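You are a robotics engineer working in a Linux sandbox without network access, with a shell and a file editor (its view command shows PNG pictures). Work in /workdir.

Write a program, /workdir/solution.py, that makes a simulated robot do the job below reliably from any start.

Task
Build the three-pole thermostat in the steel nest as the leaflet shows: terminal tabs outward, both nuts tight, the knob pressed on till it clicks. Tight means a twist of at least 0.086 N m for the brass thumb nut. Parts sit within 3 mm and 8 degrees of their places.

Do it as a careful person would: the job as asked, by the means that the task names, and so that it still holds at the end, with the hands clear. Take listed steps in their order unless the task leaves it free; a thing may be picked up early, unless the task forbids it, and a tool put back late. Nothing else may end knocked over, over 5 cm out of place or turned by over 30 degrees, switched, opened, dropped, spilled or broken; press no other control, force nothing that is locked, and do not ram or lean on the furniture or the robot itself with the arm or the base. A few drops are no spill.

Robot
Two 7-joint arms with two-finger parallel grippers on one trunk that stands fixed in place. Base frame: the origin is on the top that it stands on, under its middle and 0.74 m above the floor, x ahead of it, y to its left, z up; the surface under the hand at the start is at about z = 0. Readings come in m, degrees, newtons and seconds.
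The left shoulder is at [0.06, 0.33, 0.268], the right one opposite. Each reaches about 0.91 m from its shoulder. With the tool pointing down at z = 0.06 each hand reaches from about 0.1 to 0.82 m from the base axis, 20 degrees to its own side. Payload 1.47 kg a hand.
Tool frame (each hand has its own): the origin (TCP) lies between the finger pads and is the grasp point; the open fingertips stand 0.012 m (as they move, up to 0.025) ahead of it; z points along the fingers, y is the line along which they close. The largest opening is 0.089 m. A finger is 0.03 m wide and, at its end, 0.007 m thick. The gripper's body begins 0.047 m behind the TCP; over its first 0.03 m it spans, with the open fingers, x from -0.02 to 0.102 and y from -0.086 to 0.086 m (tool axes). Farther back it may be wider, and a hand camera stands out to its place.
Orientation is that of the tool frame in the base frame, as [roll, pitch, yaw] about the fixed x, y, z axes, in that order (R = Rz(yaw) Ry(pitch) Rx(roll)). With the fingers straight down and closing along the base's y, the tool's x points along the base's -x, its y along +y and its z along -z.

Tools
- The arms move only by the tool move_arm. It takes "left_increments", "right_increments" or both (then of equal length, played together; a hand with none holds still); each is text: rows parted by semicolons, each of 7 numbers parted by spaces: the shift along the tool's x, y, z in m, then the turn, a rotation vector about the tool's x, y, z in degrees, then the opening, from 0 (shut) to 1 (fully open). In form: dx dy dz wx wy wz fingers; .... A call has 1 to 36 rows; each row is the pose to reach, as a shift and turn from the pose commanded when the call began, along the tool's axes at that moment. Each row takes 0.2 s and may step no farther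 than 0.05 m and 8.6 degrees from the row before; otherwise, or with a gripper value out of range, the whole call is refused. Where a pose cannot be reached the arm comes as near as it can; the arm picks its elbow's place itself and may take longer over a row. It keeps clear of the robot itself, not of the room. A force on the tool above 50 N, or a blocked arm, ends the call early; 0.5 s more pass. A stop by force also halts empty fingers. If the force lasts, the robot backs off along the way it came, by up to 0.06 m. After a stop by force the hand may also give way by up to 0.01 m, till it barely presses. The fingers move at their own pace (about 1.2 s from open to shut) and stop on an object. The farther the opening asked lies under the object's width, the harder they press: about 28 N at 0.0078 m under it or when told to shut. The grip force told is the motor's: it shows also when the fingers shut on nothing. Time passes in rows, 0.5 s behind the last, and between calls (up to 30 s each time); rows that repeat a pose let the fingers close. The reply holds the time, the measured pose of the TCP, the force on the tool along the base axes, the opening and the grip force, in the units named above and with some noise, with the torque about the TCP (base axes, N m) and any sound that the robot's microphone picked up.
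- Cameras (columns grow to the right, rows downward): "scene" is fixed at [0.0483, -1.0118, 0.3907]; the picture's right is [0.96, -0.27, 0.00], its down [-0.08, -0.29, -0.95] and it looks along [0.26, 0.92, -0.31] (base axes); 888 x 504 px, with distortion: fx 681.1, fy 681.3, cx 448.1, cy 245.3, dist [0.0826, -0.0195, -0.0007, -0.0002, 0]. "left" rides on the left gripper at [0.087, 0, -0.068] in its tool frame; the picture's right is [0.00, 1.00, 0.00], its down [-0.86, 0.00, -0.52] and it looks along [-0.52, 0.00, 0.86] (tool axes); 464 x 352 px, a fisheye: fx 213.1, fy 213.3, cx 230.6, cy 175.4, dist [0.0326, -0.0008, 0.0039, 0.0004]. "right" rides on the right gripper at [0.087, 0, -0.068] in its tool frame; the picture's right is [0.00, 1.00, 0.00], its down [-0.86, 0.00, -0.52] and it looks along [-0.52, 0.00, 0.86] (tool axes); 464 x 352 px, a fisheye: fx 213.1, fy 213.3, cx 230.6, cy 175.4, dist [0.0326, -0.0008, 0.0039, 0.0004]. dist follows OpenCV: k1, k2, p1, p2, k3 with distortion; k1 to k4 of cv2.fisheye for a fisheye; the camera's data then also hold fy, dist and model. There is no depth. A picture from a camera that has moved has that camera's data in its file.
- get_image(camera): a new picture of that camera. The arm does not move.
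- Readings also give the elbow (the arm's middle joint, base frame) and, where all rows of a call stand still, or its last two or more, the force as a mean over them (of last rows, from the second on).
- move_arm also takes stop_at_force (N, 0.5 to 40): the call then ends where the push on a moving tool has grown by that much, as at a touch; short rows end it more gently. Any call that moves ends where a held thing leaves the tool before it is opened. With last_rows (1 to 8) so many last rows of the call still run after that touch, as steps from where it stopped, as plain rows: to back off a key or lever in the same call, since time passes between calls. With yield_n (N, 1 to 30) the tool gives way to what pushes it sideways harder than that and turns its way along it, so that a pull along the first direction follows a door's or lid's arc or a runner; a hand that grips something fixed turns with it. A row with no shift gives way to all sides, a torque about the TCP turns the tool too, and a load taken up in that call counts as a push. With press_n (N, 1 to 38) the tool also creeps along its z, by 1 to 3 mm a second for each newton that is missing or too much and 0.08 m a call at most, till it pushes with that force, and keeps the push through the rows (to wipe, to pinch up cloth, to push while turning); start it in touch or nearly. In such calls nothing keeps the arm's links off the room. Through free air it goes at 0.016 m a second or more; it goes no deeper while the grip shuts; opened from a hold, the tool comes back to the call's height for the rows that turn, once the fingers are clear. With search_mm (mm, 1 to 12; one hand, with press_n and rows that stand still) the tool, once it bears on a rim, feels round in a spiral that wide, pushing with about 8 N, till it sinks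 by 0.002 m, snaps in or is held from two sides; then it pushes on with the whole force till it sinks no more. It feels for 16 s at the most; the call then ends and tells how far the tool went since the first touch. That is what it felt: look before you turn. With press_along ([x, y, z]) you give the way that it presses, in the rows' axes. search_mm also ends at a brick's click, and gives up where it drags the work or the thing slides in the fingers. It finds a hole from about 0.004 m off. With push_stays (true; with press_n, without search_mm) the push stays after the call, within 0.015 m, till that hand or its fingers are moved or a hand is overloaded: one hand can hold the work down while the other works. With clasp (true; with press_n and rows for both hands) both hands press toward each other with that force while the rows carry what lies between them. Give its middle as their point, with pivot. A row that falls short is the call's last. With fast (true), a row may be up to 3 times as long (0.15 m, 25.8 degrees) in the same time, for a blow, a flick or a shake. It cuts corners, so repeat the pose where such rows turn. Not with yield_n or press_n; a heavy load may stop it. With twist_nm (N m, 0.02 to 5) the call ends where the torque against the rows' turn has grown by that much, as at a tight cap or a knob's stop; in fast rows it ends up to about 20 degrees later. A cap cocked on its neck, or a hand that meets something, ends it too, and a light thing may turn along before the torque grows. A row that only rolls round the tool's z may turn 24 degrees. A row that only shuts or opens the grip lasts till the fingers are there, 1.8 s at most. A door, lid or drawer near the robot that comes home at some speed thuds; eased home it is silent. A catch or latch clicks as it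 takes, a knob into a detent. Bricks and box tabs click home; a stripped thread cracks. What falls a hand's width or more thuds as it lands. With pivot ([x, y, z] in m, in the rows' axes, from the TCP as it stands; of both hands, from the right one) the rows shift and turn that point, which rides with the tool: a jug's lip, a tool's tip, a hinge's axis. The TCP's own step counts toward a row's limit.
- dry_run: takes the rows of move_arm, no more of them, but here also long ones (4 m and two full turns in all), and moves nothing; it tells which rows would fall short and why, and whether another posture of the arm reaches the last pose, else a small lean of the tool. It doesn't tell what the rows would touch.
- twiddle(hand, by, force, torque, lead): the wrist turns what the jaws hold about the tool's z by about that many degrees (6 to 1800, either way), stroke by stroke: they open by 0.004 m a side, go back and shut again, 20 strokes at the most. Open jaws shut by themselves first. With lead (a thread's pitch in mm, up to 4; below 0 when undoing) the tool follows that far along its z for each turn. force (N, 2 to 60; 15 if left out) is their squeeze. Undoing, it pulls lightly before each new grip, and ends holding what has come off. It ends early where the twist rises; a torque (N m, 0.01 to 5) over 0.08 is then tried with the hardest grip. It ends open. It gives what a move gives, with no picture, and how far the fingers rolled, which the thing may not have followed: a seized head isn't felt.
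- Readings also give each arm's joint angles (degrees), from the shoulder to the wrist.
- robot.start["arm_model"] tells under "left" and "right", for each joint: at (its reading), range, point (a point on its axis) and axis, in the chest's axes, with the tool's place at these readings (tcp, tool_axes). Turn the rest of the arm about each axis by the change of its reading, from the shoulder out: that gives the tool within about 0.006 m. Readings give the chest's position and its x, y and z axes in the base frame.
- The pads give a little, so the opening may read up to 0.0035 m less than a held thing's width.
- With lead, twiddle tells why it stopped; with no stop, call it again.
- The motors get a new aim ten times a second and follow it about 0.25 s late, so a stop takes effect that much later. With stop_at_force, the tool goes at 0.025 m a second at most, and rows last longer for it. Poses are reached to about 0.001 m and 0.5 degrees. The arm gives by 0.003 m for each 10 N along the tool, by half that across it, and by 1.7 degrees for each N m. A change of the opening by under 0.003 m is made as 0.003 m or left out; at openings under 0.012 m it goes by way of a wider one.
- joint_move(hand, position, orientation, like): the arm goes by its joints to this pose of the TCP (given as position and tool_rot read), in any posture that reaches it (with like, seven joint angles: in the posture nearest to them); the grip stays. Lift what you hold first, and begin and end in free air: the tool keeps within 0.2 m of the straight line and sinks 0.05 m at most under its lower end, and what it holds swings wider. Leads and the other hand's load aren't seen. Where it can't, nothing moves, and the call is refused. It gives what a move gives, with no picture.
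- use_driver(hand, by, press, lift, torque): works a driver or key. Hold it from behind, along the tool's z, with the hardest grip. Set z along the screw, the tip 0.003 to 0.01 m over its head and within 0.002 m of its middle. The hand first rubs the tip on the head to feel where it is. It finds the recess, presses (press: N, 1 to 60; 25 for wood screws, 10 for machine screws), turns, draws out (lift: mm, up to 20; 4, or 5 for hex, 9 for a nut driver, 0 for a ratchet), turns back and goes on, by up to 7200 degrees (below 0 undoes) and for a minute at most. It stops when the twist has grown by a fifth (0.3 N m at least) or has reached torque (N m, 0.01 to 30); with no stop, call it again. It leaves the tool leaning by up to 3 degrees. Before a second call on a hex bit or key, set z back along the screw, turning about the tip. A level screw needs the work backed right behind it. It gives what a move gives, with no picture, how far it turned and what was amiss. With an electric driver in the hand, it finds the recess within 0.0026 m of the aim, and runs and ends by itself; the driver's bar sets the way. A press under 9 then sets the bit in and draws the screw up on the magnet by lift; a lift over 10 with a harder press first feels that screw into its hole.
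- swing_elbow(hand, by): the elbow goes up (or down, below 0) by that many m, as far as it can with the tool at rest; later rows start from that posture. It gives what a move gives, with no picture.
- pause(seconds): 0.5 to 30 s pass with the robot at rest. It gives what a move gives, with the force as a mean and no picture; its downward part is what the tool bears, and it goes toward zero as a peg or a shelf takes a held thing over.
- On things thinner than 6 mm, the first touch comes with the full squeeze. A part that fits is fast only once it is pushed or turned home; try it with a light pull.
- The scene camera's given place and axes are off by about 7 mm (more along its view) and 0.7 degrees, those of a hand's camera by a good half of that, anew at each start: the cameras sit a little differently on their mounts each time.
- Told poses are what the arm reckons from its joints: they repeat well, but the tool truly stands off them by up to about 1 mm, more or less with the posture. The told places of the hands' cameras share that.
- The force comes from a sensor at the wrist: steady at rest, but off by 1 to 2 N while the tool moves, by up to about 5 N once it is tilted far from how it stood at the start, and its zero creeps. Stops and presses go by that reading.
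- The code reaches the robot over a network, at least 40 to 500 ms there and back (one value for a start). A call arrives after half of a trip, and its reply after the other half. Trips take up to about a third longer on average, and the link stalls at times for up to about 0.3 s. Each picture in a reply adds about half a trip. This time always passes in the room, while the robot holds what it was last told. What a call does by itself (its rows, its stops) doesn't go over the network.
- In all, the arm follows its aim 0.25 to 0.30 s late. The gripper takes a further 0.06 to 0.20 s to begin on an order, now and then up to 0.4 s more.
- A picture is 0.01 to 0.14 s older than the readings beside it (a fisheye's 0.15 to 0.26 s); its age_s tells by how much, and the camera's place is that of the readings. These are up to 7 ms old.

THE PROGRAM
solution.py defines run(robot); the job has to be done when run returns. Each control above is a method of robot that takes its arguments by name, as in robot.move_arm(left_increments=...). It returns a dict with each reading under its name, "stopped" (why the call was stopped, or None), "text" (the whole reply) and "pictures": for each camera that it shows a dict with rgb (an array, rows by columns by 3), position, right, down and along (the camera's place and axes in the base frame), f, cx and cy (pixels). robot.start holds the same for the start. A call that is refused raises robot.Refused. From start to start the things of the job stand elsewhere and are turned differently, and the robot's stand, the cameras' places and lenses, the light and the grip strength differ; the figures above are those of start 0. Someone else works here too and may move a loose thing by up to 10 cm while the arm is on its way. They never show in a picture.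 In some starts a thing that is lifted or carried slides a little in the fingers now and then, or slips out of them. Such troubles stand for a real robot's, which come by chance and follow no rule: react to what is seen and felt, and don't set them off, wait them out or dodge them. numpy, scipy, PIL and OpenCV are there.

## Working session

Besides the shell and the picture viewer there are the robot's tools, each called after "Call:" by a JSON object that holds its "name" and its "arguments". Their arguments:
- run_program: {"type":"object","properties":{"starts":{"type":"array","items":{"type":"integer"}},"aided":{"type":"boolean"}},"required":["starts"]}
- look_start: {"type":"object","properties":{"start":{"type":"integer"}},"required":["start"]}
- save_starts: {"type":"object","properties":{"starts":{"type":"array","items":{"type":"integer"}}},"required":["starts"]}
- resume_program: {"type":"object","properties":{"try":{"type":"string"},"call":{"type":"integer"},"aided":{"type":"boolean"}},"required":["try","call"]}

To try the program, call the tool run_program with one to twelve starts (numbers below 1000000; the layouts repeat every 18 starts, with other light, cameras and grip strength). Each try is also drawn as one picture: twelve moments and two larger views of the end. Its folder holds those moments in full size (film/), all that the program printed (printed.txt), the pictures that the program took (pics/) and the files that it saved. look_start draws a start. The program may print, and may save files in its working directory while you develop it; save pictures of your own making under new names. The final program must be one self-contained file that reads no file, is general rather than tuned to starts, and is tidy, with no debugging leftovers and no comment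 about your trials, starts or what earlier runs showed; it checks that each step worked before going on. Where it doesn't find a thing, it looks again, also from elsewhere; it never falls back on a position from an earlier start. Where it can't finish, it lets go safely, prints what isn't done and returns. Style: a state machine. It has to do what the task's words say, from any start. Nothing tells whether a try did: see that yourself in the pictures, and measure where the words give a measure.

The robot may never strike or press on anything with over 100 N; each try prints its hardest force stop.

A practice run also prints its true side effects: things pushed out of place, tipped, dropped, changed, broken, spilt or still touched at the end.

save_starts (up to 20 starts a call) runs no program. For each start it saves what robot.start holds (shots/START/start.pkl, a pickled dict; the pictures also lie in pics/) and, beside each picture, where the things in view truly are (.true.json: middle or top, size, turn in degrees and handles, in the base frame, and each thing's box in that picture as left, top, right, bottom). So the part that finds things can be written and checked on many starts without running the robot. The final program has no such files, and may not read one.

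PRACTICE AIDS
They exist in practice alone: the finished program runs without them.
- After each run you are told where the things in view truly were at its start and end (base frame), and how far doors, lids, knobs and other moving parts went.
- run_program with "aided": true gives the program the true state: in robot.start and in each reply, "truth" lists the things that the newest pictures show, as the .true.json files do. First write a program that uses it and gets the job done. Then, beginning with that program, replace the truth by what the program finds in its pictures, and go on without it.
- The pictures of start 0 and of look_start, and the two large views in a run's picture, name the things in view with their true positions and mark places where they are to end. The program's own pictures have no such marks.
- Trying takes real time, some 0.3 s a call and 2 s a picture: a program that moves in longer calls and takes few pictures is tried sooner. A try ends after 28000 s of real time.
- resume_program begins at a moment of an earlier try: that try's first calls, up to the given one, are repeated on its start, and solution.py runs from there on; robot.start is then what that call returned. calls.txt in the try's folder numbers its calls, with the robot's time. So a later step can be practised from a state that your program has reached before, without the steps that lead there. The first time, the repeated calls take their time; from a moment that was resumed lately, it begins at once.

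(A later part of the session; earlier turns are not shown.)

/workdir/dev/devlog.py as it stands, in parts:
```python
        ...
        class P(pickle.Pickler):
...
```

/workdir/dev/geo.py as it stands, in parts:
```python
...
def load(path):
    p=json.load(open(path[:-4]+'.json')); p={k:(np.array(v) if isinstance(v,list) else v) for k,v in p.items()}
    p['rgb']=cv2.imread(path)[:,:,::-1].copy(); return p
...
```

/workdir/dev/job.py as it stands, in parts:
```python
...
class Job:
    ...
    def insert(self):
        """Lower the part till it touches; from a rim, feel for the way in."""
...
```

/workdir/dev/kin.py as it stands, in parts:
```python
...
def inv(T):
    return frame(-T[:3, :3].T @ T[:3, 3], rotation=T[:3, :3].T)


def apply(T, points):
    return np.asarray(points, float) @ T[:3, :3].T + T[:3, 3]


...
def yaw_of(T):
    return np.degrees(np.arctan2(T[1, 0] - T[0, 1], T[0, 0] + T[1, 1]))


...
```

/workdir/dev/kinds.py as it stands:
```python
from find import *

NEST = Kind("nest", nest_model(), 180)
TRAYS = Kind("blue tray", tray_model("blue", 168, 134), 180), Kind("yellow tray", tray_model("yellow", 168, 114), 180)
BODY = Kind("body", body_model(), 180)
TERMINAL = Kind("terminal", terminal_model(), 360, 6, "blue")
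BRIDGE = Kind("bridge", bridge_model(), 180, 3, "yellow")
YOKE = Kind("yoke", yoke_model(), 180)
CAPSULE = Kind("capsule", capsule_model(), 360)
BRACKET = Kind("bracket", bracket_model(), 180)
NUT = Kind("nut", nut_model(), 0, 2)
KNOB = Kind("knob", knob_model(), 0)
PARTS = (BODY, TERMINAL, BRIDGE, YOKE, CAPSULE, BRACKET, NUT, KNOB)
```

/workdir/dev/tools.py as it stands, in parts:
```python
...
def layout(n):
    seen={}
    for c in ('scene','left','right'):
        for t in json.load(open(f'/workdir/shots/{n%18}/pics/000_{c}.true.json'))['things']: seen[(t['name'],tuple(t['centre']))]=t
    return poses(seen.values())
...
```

```bash
cd /workdir/dev; cat devlog.py build.py tools.py fake.py lg.sh; cat /tmp/sh.py /tmp/zo.py /tmp/v6.py; ls /workdir /workdir/runs 2>/dev/null
```

```text
from kin import *
import pickle, time, builtins
import cv2
np.set_printoptions(precision=2,suppress=True,linewidth=220,legacy='1.25')
DEV=dict(count=0,calls=0,time=0.0,file=None,t0=time.time(),state='',job=None,save=True)
def log(*a):
    if DEV['file'] is None: return
    print('%4d %6.1f'%(DEV['calls'],DEV['time']),*['%.2f'%x if isinstance(x,float) else x for x in a],file=DEV['file'],flush=True)
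def log_call(link,control,args):
    r=link.latest; DEV['calls']+=1; DEV['time']=r['time']
    h=args.get('hand') or ('left' if 'left_increments' in args else 'right')
    extra=[l[:150] for l in r['text'].split('\n') if l and not l.startswith(('left_','right_','chest','time','truth','left joints','right joints','stops so far'))]
    opt={k:v for k,v in args.items() if not k.endswith('increments') and k not in('hand','position','orientation','like')}
    if extra or opt: log('      ~',control,opt,'z %.1f'%(r[h+'_position'][2]*1000),'F',r[h+'_wrist_force'],'w %.1f'%(r[h+'_gripper_width']*1000),extra)
def pack(things): return [(t.kind.name,t.pose,t.score,t.pixel) for t in things]
def keep(view,arm,truth):
    DEV['count']+=1; DEV['calls']+=1
    if DEV['file'] is None or not DEV['save']: return
    b=DEV['job'].bench
    d=dict(view.__dict__); d['rgb']=cv2.imencode('.png',view.rgb.astype(np.uint8))[1]; d['hand']=[tuple(s) for s in view.hand]
    d.update(truth=truth,arm=arm.name,width=arm.width,load=pack([arm.load] if arm.load else []),assembly=pack(b.assembly),loose=pack(b.loose),
             furniture=[tuple(s) for s in b.furniture],other=[tuple(s) for s in b.other(arm).solids(b.other(arm).joints)])
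    name='%03d_%s'%(DEV['count'],DEV['state']); pickle.dump(d,open(name+'.pkl','wb')); log('      picture',name,'wall %.0f cpu %.0f'%(time.time()-DEV['t0'],time.process_time()))
    for t in truth or []:
        k=t['name'].split()[-1]; old=DEV.setdefault('first',{})
        if arm.load and k==arm.load.kind.name:
            P=view.tool@arm.load.pose; c=apply(P,(arm.load.kind.cloud.max(0)+arm.load.kind.cloud.min(0))/2); d=np.array(t['centre'])*1000-c
            if np.linalg.norm(d)<15: log('true load off',d@view.tool[:3,:3],'yaw',wrap(t['yaw']-yaw_of(P),arm.load.kind.period or 1e-6),'h',1000*(t['foot_top_z'][1]-t['foot_top_z'][0]))
def show(things): return ' '.join('%s(%.0f,%.0f,%.0f|%.2f)'%(t.kind.name[:4],*t.place[:2],yaw_of(t.pose),t.score) for t in things)
def register_module():
    import sys,types
    m=types.ModuleType(__name__); m.__dict__.update(globals()); sys.modules[__name__]=m
def snapshot(job,state):
    DEV['state']=state.__name__
    if DEV['file'] is None or not DEV['save'] or job.uncalibrated: return
    if state.__name__ in('choose','recover','insert','check','tighten','click','align','set_down'):
        register_module(); job.overviews=[]
        class P(pickle.Pickler):
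            def persistent_id(self,o):
                if isinstance(o,Kind): return ('kind',o.name)
                if isinstance(o,Link): return ('link',)
                if isinstance(o,Step): return ('step',o.name)
                if o is job.bench.furniture_cloud or any(o is a.first_picture for a in job.arms if a.first_picture): return ('none',)
        with open('snap_%04d_%s.bin'%(DEV['calls'],state.__name__),'wb') as f: P(f).dump((job,state.__name__,DEV['calls'],DEV['count']))
def revive(robot,path):
    link=Link(robot); register_module()
    class U(pickle.Unpickler):
        def persistent_load(self,p):
            if p[0]=='kind': return {k.name:k for k in (NEST,)+TRAYS+PARTS}[p[1]]
            if p[0]=='link': return link
            if p[0]=='step': return [s for s in STEPS if s.name==p[1]][0]
    job,state,DEV['calls'],DEV['count']=U(open(path,'rb')).load()
    job.bench.furnish([]); return job,getattr(job,state)
"""python build.py [final | resume PATH]"""
import sys,re
mode=sys.argv[1] if len(sys.argv)>1 else 'dev'
mods='kin devlog vis parts find kinds arm space steps bench job'.split()
if mode=='final': mods.remove('devlog')
imports=[];body=[]
for m in mods:
    keep=[]
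    for l in open(f'/workdir/dev/{m}.py').read().split('\n'):
        if re.match(r'from \w+ import \*',l) or mode=='final' and l.endswith('#dev'): continue
        if re.match(r'(import |from \S+ import )',l):
            if l not in imports: imports.append(l)
            continue
        keep.append(l)
    body.append('\n'.join(keep).strip('\n'))
head=''
if mode!='final': body.insert(0,'RESUME = %r'%(sys.argv[2] if mode=='resume' else None))
open('/workdir/solution.py','w').write(head+'\n'.join(imports)+'\n\n'+'\n\n\n'.join(body)+'\n')
from kinds import *
import pickle, json, glob, time
np.set_printoptions(precision=2,suppress=True,linewidth=190)
KINDS={k.name:k for k in TRAYS+PARTS}
OFF=dict(terminal=(0,5,0),capsule=(0,-2.5,0))
def poses(things):
    out=[]
    for t in things:
        k=t['name'].split()[-1]
        if k in KINDS: out.append((k,frame((t['centre'][0]*1000,t['centre'][1]*1000,t['foot_top_z'][0]*1000),t['yaw'])@frame(OFF.get(k,(0,0,0)))))
    return out
def layout(n):
    seen={}
    for c in ('scene','left','right'):
        for t in json.load(open(f'/workdir/shots/{n%18}/pics/000_{c}.true.json'))['things']: seen[(t['name'],tuple(t['centre']))]=t
    return poses(seen.values())
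def campose(p):
    u,_,vt=np.linalg.svd(np.array([p["right"],p["down"],p["along"]],float).T)
    return frame(np.array(p["position"],float)*1000,rotation=u@vt)
def start_view(n,h):
    s=pickle.load(open(f'/workdir/shots/{n}/start.pkl','rb'))
    T=frame(np.array(s[h+'_position'])*1000,rotation=Rotation.from_euler('xyz',s[h+'_tool_rot'],degrees=True).as_matrix())
    return View(s['pictures'][h],T,inv(T)@campose(s['pictures'][h]),finger_model(88.9)+knuckle_model(88.9))
def restore(path):
    d=pickle.load(open(path,'rb')); v=View.__new__(View); v.__dict__.update(d)
    v.rgb=(cv2.imdecode(v.rgb,1) if v.rgb.ndim<3 else v.rgb).astype(np.float32)
    v.hand=[Solid(*s) for s in d.get('hand',d.get('fingers'))]
    K=dict(KINDS,nest=NEST)
    for k in ('load','assembly','loose'):
        if k in d: setattr(v,k,[Thing(K[n],*r) for n,*r in d[k]])
    for k in ('furniture','other'):
        if k in d: setattr(v,k,[Solid(*s) for s in d[k]])
    return v
def overlay(v,solids,others=(),n=480):
    E=visible_edges(v,solids,others); s,wt=measure(v,E,2)
    px,_=v.project(surface(solids,5))
    lo=px.min(0)-10; hi=px.max(0)+10; zoom=n/max(hi-lo); lo=(lo+hi)/2-n/zoom/2; px,_=v.project(E.point)
    im=cv2.warpAffine(v.rgb,np.array([[1/zoom,0,lo[0]],[0,1/zoom,lo[1]]]),(n,n),flags=cv2.INTER_CUBIC|cv2.WARP_INVERSE_MAP)
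    im=(255*(im.clip(0,255)/255)**0.7).astype(np.uint8)
    for i,a in enumerate((px-lo)*zoom if len(s) else []):
        cv2.circle(im,(int(a[0]*16),int(a[1]*16)),16,(0,255,255) if abs(s[i])<1 and wt[i]>0.1 else (255,0,0),-1,cv2.LINE_AA,4)
    return np.ascontiguousarray(im[::-1,::-1,::-1])
def grid(ims,w):
    ims=list(ims)
    while len(ims)%w: ims.append(np.zeros_like(ims[0]))
    return np.vstack([np.hstack(ims[i:i+w]) for i in range(0,len(ims),w)])
import sys; sys.path.insert(0,'/workdir/dev')
from tools import *
import job as J, bench as B
from job import *
class Fake:
    class Refused(Exception): pass
    def __init__(s,n):
        s.start=pickle.load(open(f'/workdir/shots/{n}/start.pkl','rb')); s.r=dict(s.start); s.r['text']=''; s.r['stopped']=None
        s.ch={h:Chain(s.start['arm_model'][h],np.array(s.start['chest position'])*1000) for h in('left','right')}; s.t=0
    def T(s,h): return frame(np.array(s.r[h+'_position'])*1000,rotation=Rotation.from_euler('xyz',s.r[h+'_tool_rot'],degrees=True).as_matrix())
    def set(s,h,T,q=None):
        s.r=dict(s.r); s.r[h+'_position']=T[:3,3]/1000; s.r[h+'_tool_rot']=Rotation.from_matrix(T[:3,:3]).as_euler('xyz',degrees=True)
        if q is not None: s.r[h+'_joint angles']=q
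    def move_arm(s,**k):
        h='left' if 'left_increments' in k else 'right'; rows=np.array([r.split() for r in k[h+'_increments'].split(';')],float); T0=s.T(h); last=np.zeros(6)
        q=np.array(s.r[h+'_joint angles']); P=frame()
        for r in rows:
            D=from_twist(r[:6]*(1000,1000,1000,1,1,1)); d,a=apart(P,D); P=D
            if d>50 or a>8.6: raise s.Refused('step %.1f %.1f'%(d,a))
            if d+a>1e-3:
                Q=s.ch[h].postures(T0@D,np.arange(-170,171.,2))
                if len(Q): q=Q[np.argmin(np.linalg.norm(Q-q,axis=1)+0.3*posture_cost(Q))]
                else: print('   unreachable row',h,(T0@D)[:3,3].round())
        s.set(h,T0@D,q); s.t+=0.2*len(rows)+0.7; s.r['time']=s.t
        s.r[h+'_gripper_width']=max(rows[-1,6]*0.0889,s.width/1000 if rows[-1,6]==0 else 0); return s.r
    def joint_move(s,hand,position,orientation,like):
        s.set(hand,s.ch[hand].forward(np.array(like)),np.array(like)); s.swings+=1; return s.r
class Test(Job):
    def orient(s):
        s.bench.lay_out(*FURN[s.n]); s.bench.loose=[Thing(KINDS[k],P) for k,P in layout(s.n)]; s.bench.seen_from[:]=100
        s.bench.take_in=lambda arm,view,e=None: e
        for a in s.arms: a.look=lambda: None
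        return s.calibrate
    def calibrate(s):
        for a in sorted(s.arms,key=lambda arm: np.linalg.norm(arm.pose[:3, 3] - s.bench.nest.place)):
            s.bring(a,s.bench.over_nest(a,250),88.9); s.bring(a,s.bench.over_nest(a,50),88.9)
        s.uncalibrated=[]; return s.choose
    def search(s): s.notes.append('NOPLAN '+s.step.name); s.todo[0]=s.step; s.seat=s.bench.fitted(s.step.base)[0].pose@s.step.seat; s.bench.loose=[t for t in s.bench.loose if t is not next((t for t in s.bench.loose if t.kind is s.step.kind),None)]; return s.check
    def grasp(s):
        s.link.robot.width=s.plan.grip.width; p=s.plan
        s.notes.append('%s%s%d%s'%(s.step.name[:2],p.arm.name[0].upper(),p.cost,'' if p.turn is not None else '*shift(%d,%d)'%tuple(p.goal[:2,3])))
        return super().grasp()
    def align(s): s.seat=s.plan.goal; s.arm.go(s.seat@s.plan.hold); s.arm.grip(s.plan.grip.width+s.step.release); s.arm.load=None; s.arm.go(raised(s.arm.aim,20)); return s.check
    def check(s):
        s.bench.assembly.append(Thing(s.step.kind,s.seat)); s.todo.pop(0); s.tries.clear(); return s.choose
FURN=pickle.load(open('/workdir/dev/furn.pkl','rb'))
if __name__=='__main__':
    verbose='-v' in sys.argv; DEV['save']=False
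    for n in [int(a) for a in sys.argv[1:] if a!='-v']:
        t=time.time(); r=Fake(n); r.swings=0; r.width=0; j=Test(r); j.n=n; j.notes=[]; DEV['job']=j; DEV['file']=sys.stdout if verbose else None
        j.run(j.orient); print(n,'t%.0f cpu%.0f sw%d'%(r.t,time.time()-t,r.swings),*j.notes,flush=True)
#!/bin/bash
# lg.sh RUN [from] [to] : short log
grep -v "route\|picture\|== \(choose\|carry\|align\|insert\|release\|grasp\|approach\|check\)\|stop_at_force': [97]}" /workdir/runs/$1*/log.txt | grep -v "^ *[0-9]* *[0-9.]* [a-z]*(" | sed -n "${2:-1},${3:-400}p" | cut -c1-${W:-170}
import sys; sys.path.insert(0,'/workdir/dev')
from tools import *
z=float(sys.argv[1]); ims=[]
for a in sys.argv[2:]:
    if '_' in a: run=a; continue
    f=glob.glob(f'/workdir/runs/{run}/{int(a):03d}_*.pkl')[0]
    im=cv2.resize(restore(f).rgb.astype(np.uint8)[::-1,::-1,::-1],None,fx=z,fy=z,interpolation=cv2.INTER_CUBIC)
    cv2.putText(im,run+' '+f.split('/')[-1][:-4],(5,15),0,0.5,(0,255,255),1); ims.append(im)
cv2.imwrite('/tmp/o.png',grid(ims,min(len(ims),int(1500/ims[0].shape[1]))))
import sys; sys.path.insert(0,'/workdir/dev')
from tools import *
# zo.py radius x,y,z run n n n : crops round a world point
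R=float(sys.argv[1]); c=np.array(sys.argv[2].split(','),float); ims=[]; n=370
for a in sys.argv[3:]:
    if '_' in a: run=a; continue
    if ',' in a: c=np.array(a.split(','),float); continue
    f=glob.glob(f'/workdir/runs/{run}/{int(a):03d}_*.pkl')[0]; v=restore(f)
    p=v.project(c[None])[0][0]; r=R/np.linalg.norm(c-v.eye)*213; z=n/2/r
    im=cv2.warpAffine(v.rgb,np.array([[1/z,0,p[0]-r],[0,1/z,p[1]-r]]),(n,n),flags=cv2.INTER_CUBIC|cv2.WARP_INVERSE_MAP)
    im=np.ascontiguousarray((255*(im.clip(0,255)/255)**0.75).astype(np.uint8)[::-1,::-1,::-1])
    cv2.putText(im,f.split('/')[-1][:-4],(5,15),0,0.5,(0,255,255),1); ims.append(im)
cv2.imwrite('/tmp/o.png',grid(ims,min(len(ims),4)))
import sys; sys.path.insert(0,'/workdir/dev')
from tools import *
from bench import *
ims=[]
for f in sys.argv[2:]:
    v=restore(glob.glob(f'/workdir/runs/{sys.argv[1]}*/{f}*.pkl')[0]); L=v.load[0]
    h=find_load(v,L,v.width,solids_of(v.assembly))
    ims.append(overlay(v,placed(L.kind.solids,h.pose),solids_of(v.assembly),n=440))
cv2.imwrite('/tmp/o.png',grid(ims,min(3,len(ims))))
/workdir:
dev
pics
runs
shots
solution.py
start0

/workdir/runs:
002_start3
003_start0
004_start0
005_start0
006_start0
007_start0
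008_start0
009_start0
010_start0
011_start0
012_start0
013_start10
014_start0
015_start0
016_start0
017_start1
017_start2
017_start3
017_start4
```

```bash
cd /workdir/runs; grep -n -B6 -A8 "left the tool" 017_start1/log.txt | cut -c1-230; echo ------; grep -n -B6 -A8 "left the tool" 017_start4/log.txt | cut -c1-230; for s in 1 2 3 4; do echo == $s; grep "true load off\|== carry" 017_start$s/log.txt | awk '/carry/{name=$5" "$6; first=1} /true load/{ if(first) print $1,$2,name,$6,$7,$8,$9; first=0}' ; done
```

```text
123-  85  203.7 shown term(211,110,-65|0.94) (0.96, 0.91, 58)
124-  85  203.7 == grasp terminal 3
125-  87  210.4       ~ move_arm {'stop_at_force': 9} z 39.2 F [-0.4, 0.2, -0.5] w 24.1 []
126-  88  212.4 width 9.90 tool off [ 0.02  0.45 -0.39  0.1   0.1  -0.33]
127-  88  212.4 == carry terminal 3
128-  88  212.4 route right [214. 104. 135.] [349. -62. 135.] [ 45.  -7.  -2. 141.  -0.  46. -47.]
129:  90  216.7       ~ move_arm {} z 136.6 F [-0.4, -0.2, -0.7] w 0.0 ['stopped in row 8 (right hand): the held thing left the tool; the commanded pose is now the measured one']
130:  90  216.7 TROUBLE stopped in row 8 (right hand): the held thing left the tool; the commanded pose is now the measured one
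131-  90  216.7 == recover terminal 3
132-  93  219.9       picture 020_recover wall 220 cpu 39
133-  93  219.9 == choose terminal 3
134-  93  219.9 brac(376,-230,155|0.99) yoke(384,-336,47|0.98) nut(179,-260,0|0.97) knob(351,-136,0|0.82) term(187,195,-77|0.95) term(231,208,-77|0.94) blue(216,157,106|0.83) brid(404,72,-82|0.87) term(203,156,-74|0.90) yell(395,1
135-  93  219.9 == approach terminal 3
136-  93  219.9 plan right term(203,156,-74|0.90) (10, 10, 0.0, 7.0) 24 cost 65.36 0 [348.62 -69.26  20.19  -0.02  -0.01  90.1 ]
137-  93  219.9 route right [266.  60. 147.] [205. 149.  76.] [ 74.  18.  -1. 121.   1.  41. -33.]
138-  95  229.4       picture 021_approach wall 230 cpu 43
------
164- 113  264.4 shown term(322,79,-110|0.95) (0.97, 0.92, 58)
165- 113  264.4 == grasp terminal 5
166- 115  271.1       ~ move_arm {'stop_at_force': 9} z 41.4 F [0.3, 0.3, 0.3] w 24.1 []
167- 116  272.9 width 9.90 tool off [-0.36 -0.69 -0.09 -0.1   0.1   0.16]
168- 116  272.9 == carry terminal 5
169- 116  272.9 route left [322.  79.  89.] [ 400. -200.  137.] [ 57.  36.   0.  82.  -0.  62. -33.]
170: 118  277.4       ~ move_arm {} z 121.0 F [0.4, 0.2, 0.1] w 0.0 ['stopped in row 10 (left hand): the held thing left the tool; the commanded pose is now the measured one']
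171: 118  277.4 TROUBLE stopped in row 10 (left hand): the held thing left the tool; the commanded pose is now the measured one
172- 118  277.4 == recover terminal 5
173- 121  280.8       picture 025_recover wall 281 cpu 45
174- 121  280.8 == choose terminal 5
175- 121  280.8 brac(234,-219,104|0.99) yoke(466,-433,24|0.91) caps(408,-316,102|0.83) nut(219,-341,0|0.95) blue(327,31,74|0.89) term(367,66,-110|0.96) yell(489,-67,97|0.78) brid(490,-67,-84|0.90) brid(495,-111,91|0.88) brid(484,-
176- 121  280.8 == approach terminal 5
177- 121  280.8 plan right term(367,66,-110|0.96) (10, 12.5, 0.0, 0.0) 24 cost 72.31 0 [ 399.58 -200.68   19.96   -0.02   -0.01   89.45]
178- 121  280.8 route left [376. -30. 131.] [240. 545. 300.] [-50. -40.  -0. 139.  -0.  80.   0.]
179- 123  293.8 posture off by [ 42.  -7. -29.  -1. -21.   5.  23.] (0.662294196929405, 0.22372848766095982)
== 1
40 99.5 switch body [-0.96 0.01 -0.3 ]
59 150.8 terminal 1 [ 0.46 0.12 -0.22]
76 187.6 terminal 2 [ 0.62 -0.36 1.37]
103 249.6 terminal 3 [0.5 0.31 0.1 ]
119 283.6 terminal 4 [-1.15 -0.01 -0.49] yaw
137 320.0 terminal 5 [ 0.56 -0.45 -0.31]
== 2
40 96.7 switch body [-1.85 0.48 0.09] yaw
56 132.7 terminal 1 [-0.52 -0.78 -0.57] yaw
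73 170.4 terminal 2 [-0.19 -0.16 -0.02] yaw
89 204.7 terminal 3 [-0.79 0.53 -0.18] yaw
105 235.2 terminal 4 [-0.56 0.49 0.64] yaw
121 269.7 terminal 5 [-0.86 -1.1 0.2 ]
138 300.6 terminal 6 [-1.21 -0.15 -0.18] yaw
153 328.8 bridge 1 [-1.04 -0.57 0.09] yaw
169 359.2 bridge 2 [-0.61 -0.98 0.19] yaw
184 387.5 bridge 3 [-0.78 -0.82 -0.2 ]
202 432.8 yoke  [-0.54 -0.16 -0.29] yaw
219 465.3 capsule  [-0.61 0.62 0.15] yaw
236 504.6 bracket  [-0.79 0.99 0.45] yaw
250 539.7 nut 1 [-0.61 0.91 -0.49] yaw
== 3
55 135.7 switch body [-1.14 -0.2 6.7 ]
73 172.6 terminal 1 [-0.65 0.42 1.82] yaw
89 203.0 terminal 2 [-0.48 -0.5 -0.39] yaw
106 239.5 terminal 3 [-1.38 -0.12 1.7 ]
122 268.4 terminal 4 [-0.94 0.64 -0.4 ]
139 302.6 terminal 5 [-0.6 0.05 0.31] yaw
154 331.0 terminal 6 [-0.95 -0.35 0.19] yaw
170 360.6 bridge 1 [-0.41 -0.21 -0.4 ]
187 390.1 bridge 2 [-1.21 0.72 4. ]
== 4
39 98.4 switch body [-0.66 -0.82 -0.2 ]
55 140.7 terminal 1 [-0.84 0.19 -0.01] yaw
71 176.5 terminal 2 [-0.69 -0.76 -0.39] yaw
88 215.0 terminal 3 [-0.57 -0.25 -0.04] yaw
104 246.3 terminal 4 [-0.26 -0.72 0.1 ]
136 324.9 terminal 5 [-0.98 0.06 -0.29] yaw
153 362.6 terminal 6 [-1.06 0.06 0.31] yaw
168 391.1 bridge 1 [-0.63 -0.01 -0.1 ]
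183 419.1 bridge 2 [-1.44 0.17 -0.22] yaw
197 445.5 bridge 3 [-1.23 0.37 0.36] yaw
215 478.3 yoke  [-0.73 0.5 -0.19] yaw
234 519.5 capsule  [-0.3 0.62 0.04] yaw
251 559.3 bracket  [-1.33 0.12 0.65] yaw
280 638.9 nut 1 [-0.78 -0.7 -0.39] yaw
322 893.7 nut 2 [-1.7 -0.15 0.21] yaw
339 1079.8 knob  [-0.66 -0. 0.2 ]
```

```bash
cd /workdir/dev; cat > /tmp/d.py <<'E'
import sys; sys.path.insert(0,'/workdir/dev')
from tools import *
F=pickle.load(open('/workdir/dev/furn.pkl','rb'))
for n in range(18):
    N=F[n][0]; L=[(np.linalg.norm((P-N)[:2,3]),k,apply(inv(N),P[:3,3])) for k,P in layout(n) if k not in('terminal','bridge','tray')]
    print(n,N[:2,3].round(),round(yaw_of(N)),' '.join('%s%d(%d,%d)'%(k[:3],d,p[0],p[1]) for d,k,p in sorted(L,key=lambda a:a[0]) if d<150), '| far %d'%max(a[0] for a in L))
E
python /tmp/d.py; free -m; cat /workdir/runs/017_start4/printed.txt; ls /workdir/runs/017_start4 | head -100 | tr '\n' ' '; du -sh /workdir/runs; df -h /workdir | tail -1
```

```text
0 [ 330. -151.] -90 nut103(103,3) kno114(78,82) yok139(87,-108) | far 398
1 [332. -45.] -90 kno92(90,20) nut98(71,-68) | far 375
2 [376. -97.] -90 nut61(10,60) nut91(82,-39) | far 448
3 [394. -29.] 180  | far 449
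4 [ 381. -199.] -90 cap119(116,26) kno142(42,135) bra149(18,-147) | far 388
5 [497.  21.] -1 nut102(101,14) yok110(-43,101) cap142(42,-136) | far 399
6 [ 379. -148.] -90 bod97(-23,94) nut117(116,17) | far 448
7 [331. -95.] -90 cap115(20,113) yok137(34,-133) | far 399
8 [ 330. -105.] -90 cap112(16,110) yok143(-43,-136) | far 424
9 [378.  -2.] -90 kno93(-93,0) yok120(-15,-119) cap149(146,-28) | far 422
10 [328.   3.] -90 yok103(-62,83) | far 451
11 [329. -59.] -90 bra105(26,101) kno133(94,-94) nut136(104,88) | far 433
12 [326. -52.] -90 nut86(81,-26) cap144(73,123) | far 283
13 [382.  47.] -90  | far 411
14 [276. -45.] -90 bra108(0,108) | far 453
15 [ 385. -151.] -90 cap132(126,-41) | far 448
16 [383. -48.] -90  | far 407
17 [379. -57.] -90 nut106(106,-7) | far 441
               total        used        free      shared  buff/cache   available
Mem:            3984         317        3617          13         271        3667
Swap:              0           0           0
carry: stopped in row 10 (left hand): the held thing left the tool; the commanded pose is now the measured one
The thermostat is built.
001_calibrate.pkl 002_calibrate.pkl 003_calibrate.pkl 004_calibrate.pkl 005_calibrate.pkl 006_calibrate.pkl 007_calibrate.pkl 008_calibrate.pkl 009_approach.pkl 010_align.pkl 011_check.pkl 012_approach.pkl 013_align.pkl 014_check.pkl 015_approach.pkl 016_align.pkl 017_check.pkl 018_approach.pkl 019_align.pkl 020_check.pkl 021_approach.pkl 022_align.pkl 023_check.pkl 024_approach.pkl 025_recover.pkl 026_approach.pkl 027_align.pkl 028_check.pkl 029_approach.pkl 030_approach.pkl 031_align.pkl 032_check.pkl 033_approach.pkl 034_align.pkl 035_check.pkl 036_approach.pkl 037_align.pkl 038_check.pkl 039_approach.pkl 040_align.pkl 041_align.pkl 042_check.pkl 043_approach.pkl 044_align.pkl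 045_check.pkl 046_approach.pkl 047_align.pkl 048_check.pkl 049_approach.pkl 050_align.pkl 051_check.pkl 052_approach.pkl 053_approach.pkl 054_align.pkl 055_check.pkl 056_search.pkl 057_search.pkl 058_search.pkl 059_search.pkl 060_approach.pkl 061_approach.pkl 062_align.pkl 063_check.pkl 064_approach.pkl 065_align.pkl 066_check.pkl calls.txt film film.png log.txt pics printed.txt snap_0028_choose.bin snap_0038_align.bin snap_0039_insert.bin snap_0044_check.bin snap_0045_choose.bin snap_0054_align.bin snap_0055_insert.bin snap_0059_check.bin snap_0060_choose.bin snap_0070_align.bin snap_0071_insert.bin snap_0075_check.bin snap_0076_choose.bin snap_0087_align.bin snap_0088_insert.bin snap_0092_check.bin snap_0093_choose.bin snap_0103_align.bin snap_0104_insert.bin snap_0108_check.bin snap_0109_choose.bin snap_0118_recover.bin snap_0121_choose.bin snap_0135_align.bin snap_0136_insert.bin snap_0140_check.bin snap_0141_choose.bin snap_0144_choose.bin 430M	/workdir/runs
/dev/vda        252G  1.9G   80G   3% /
```

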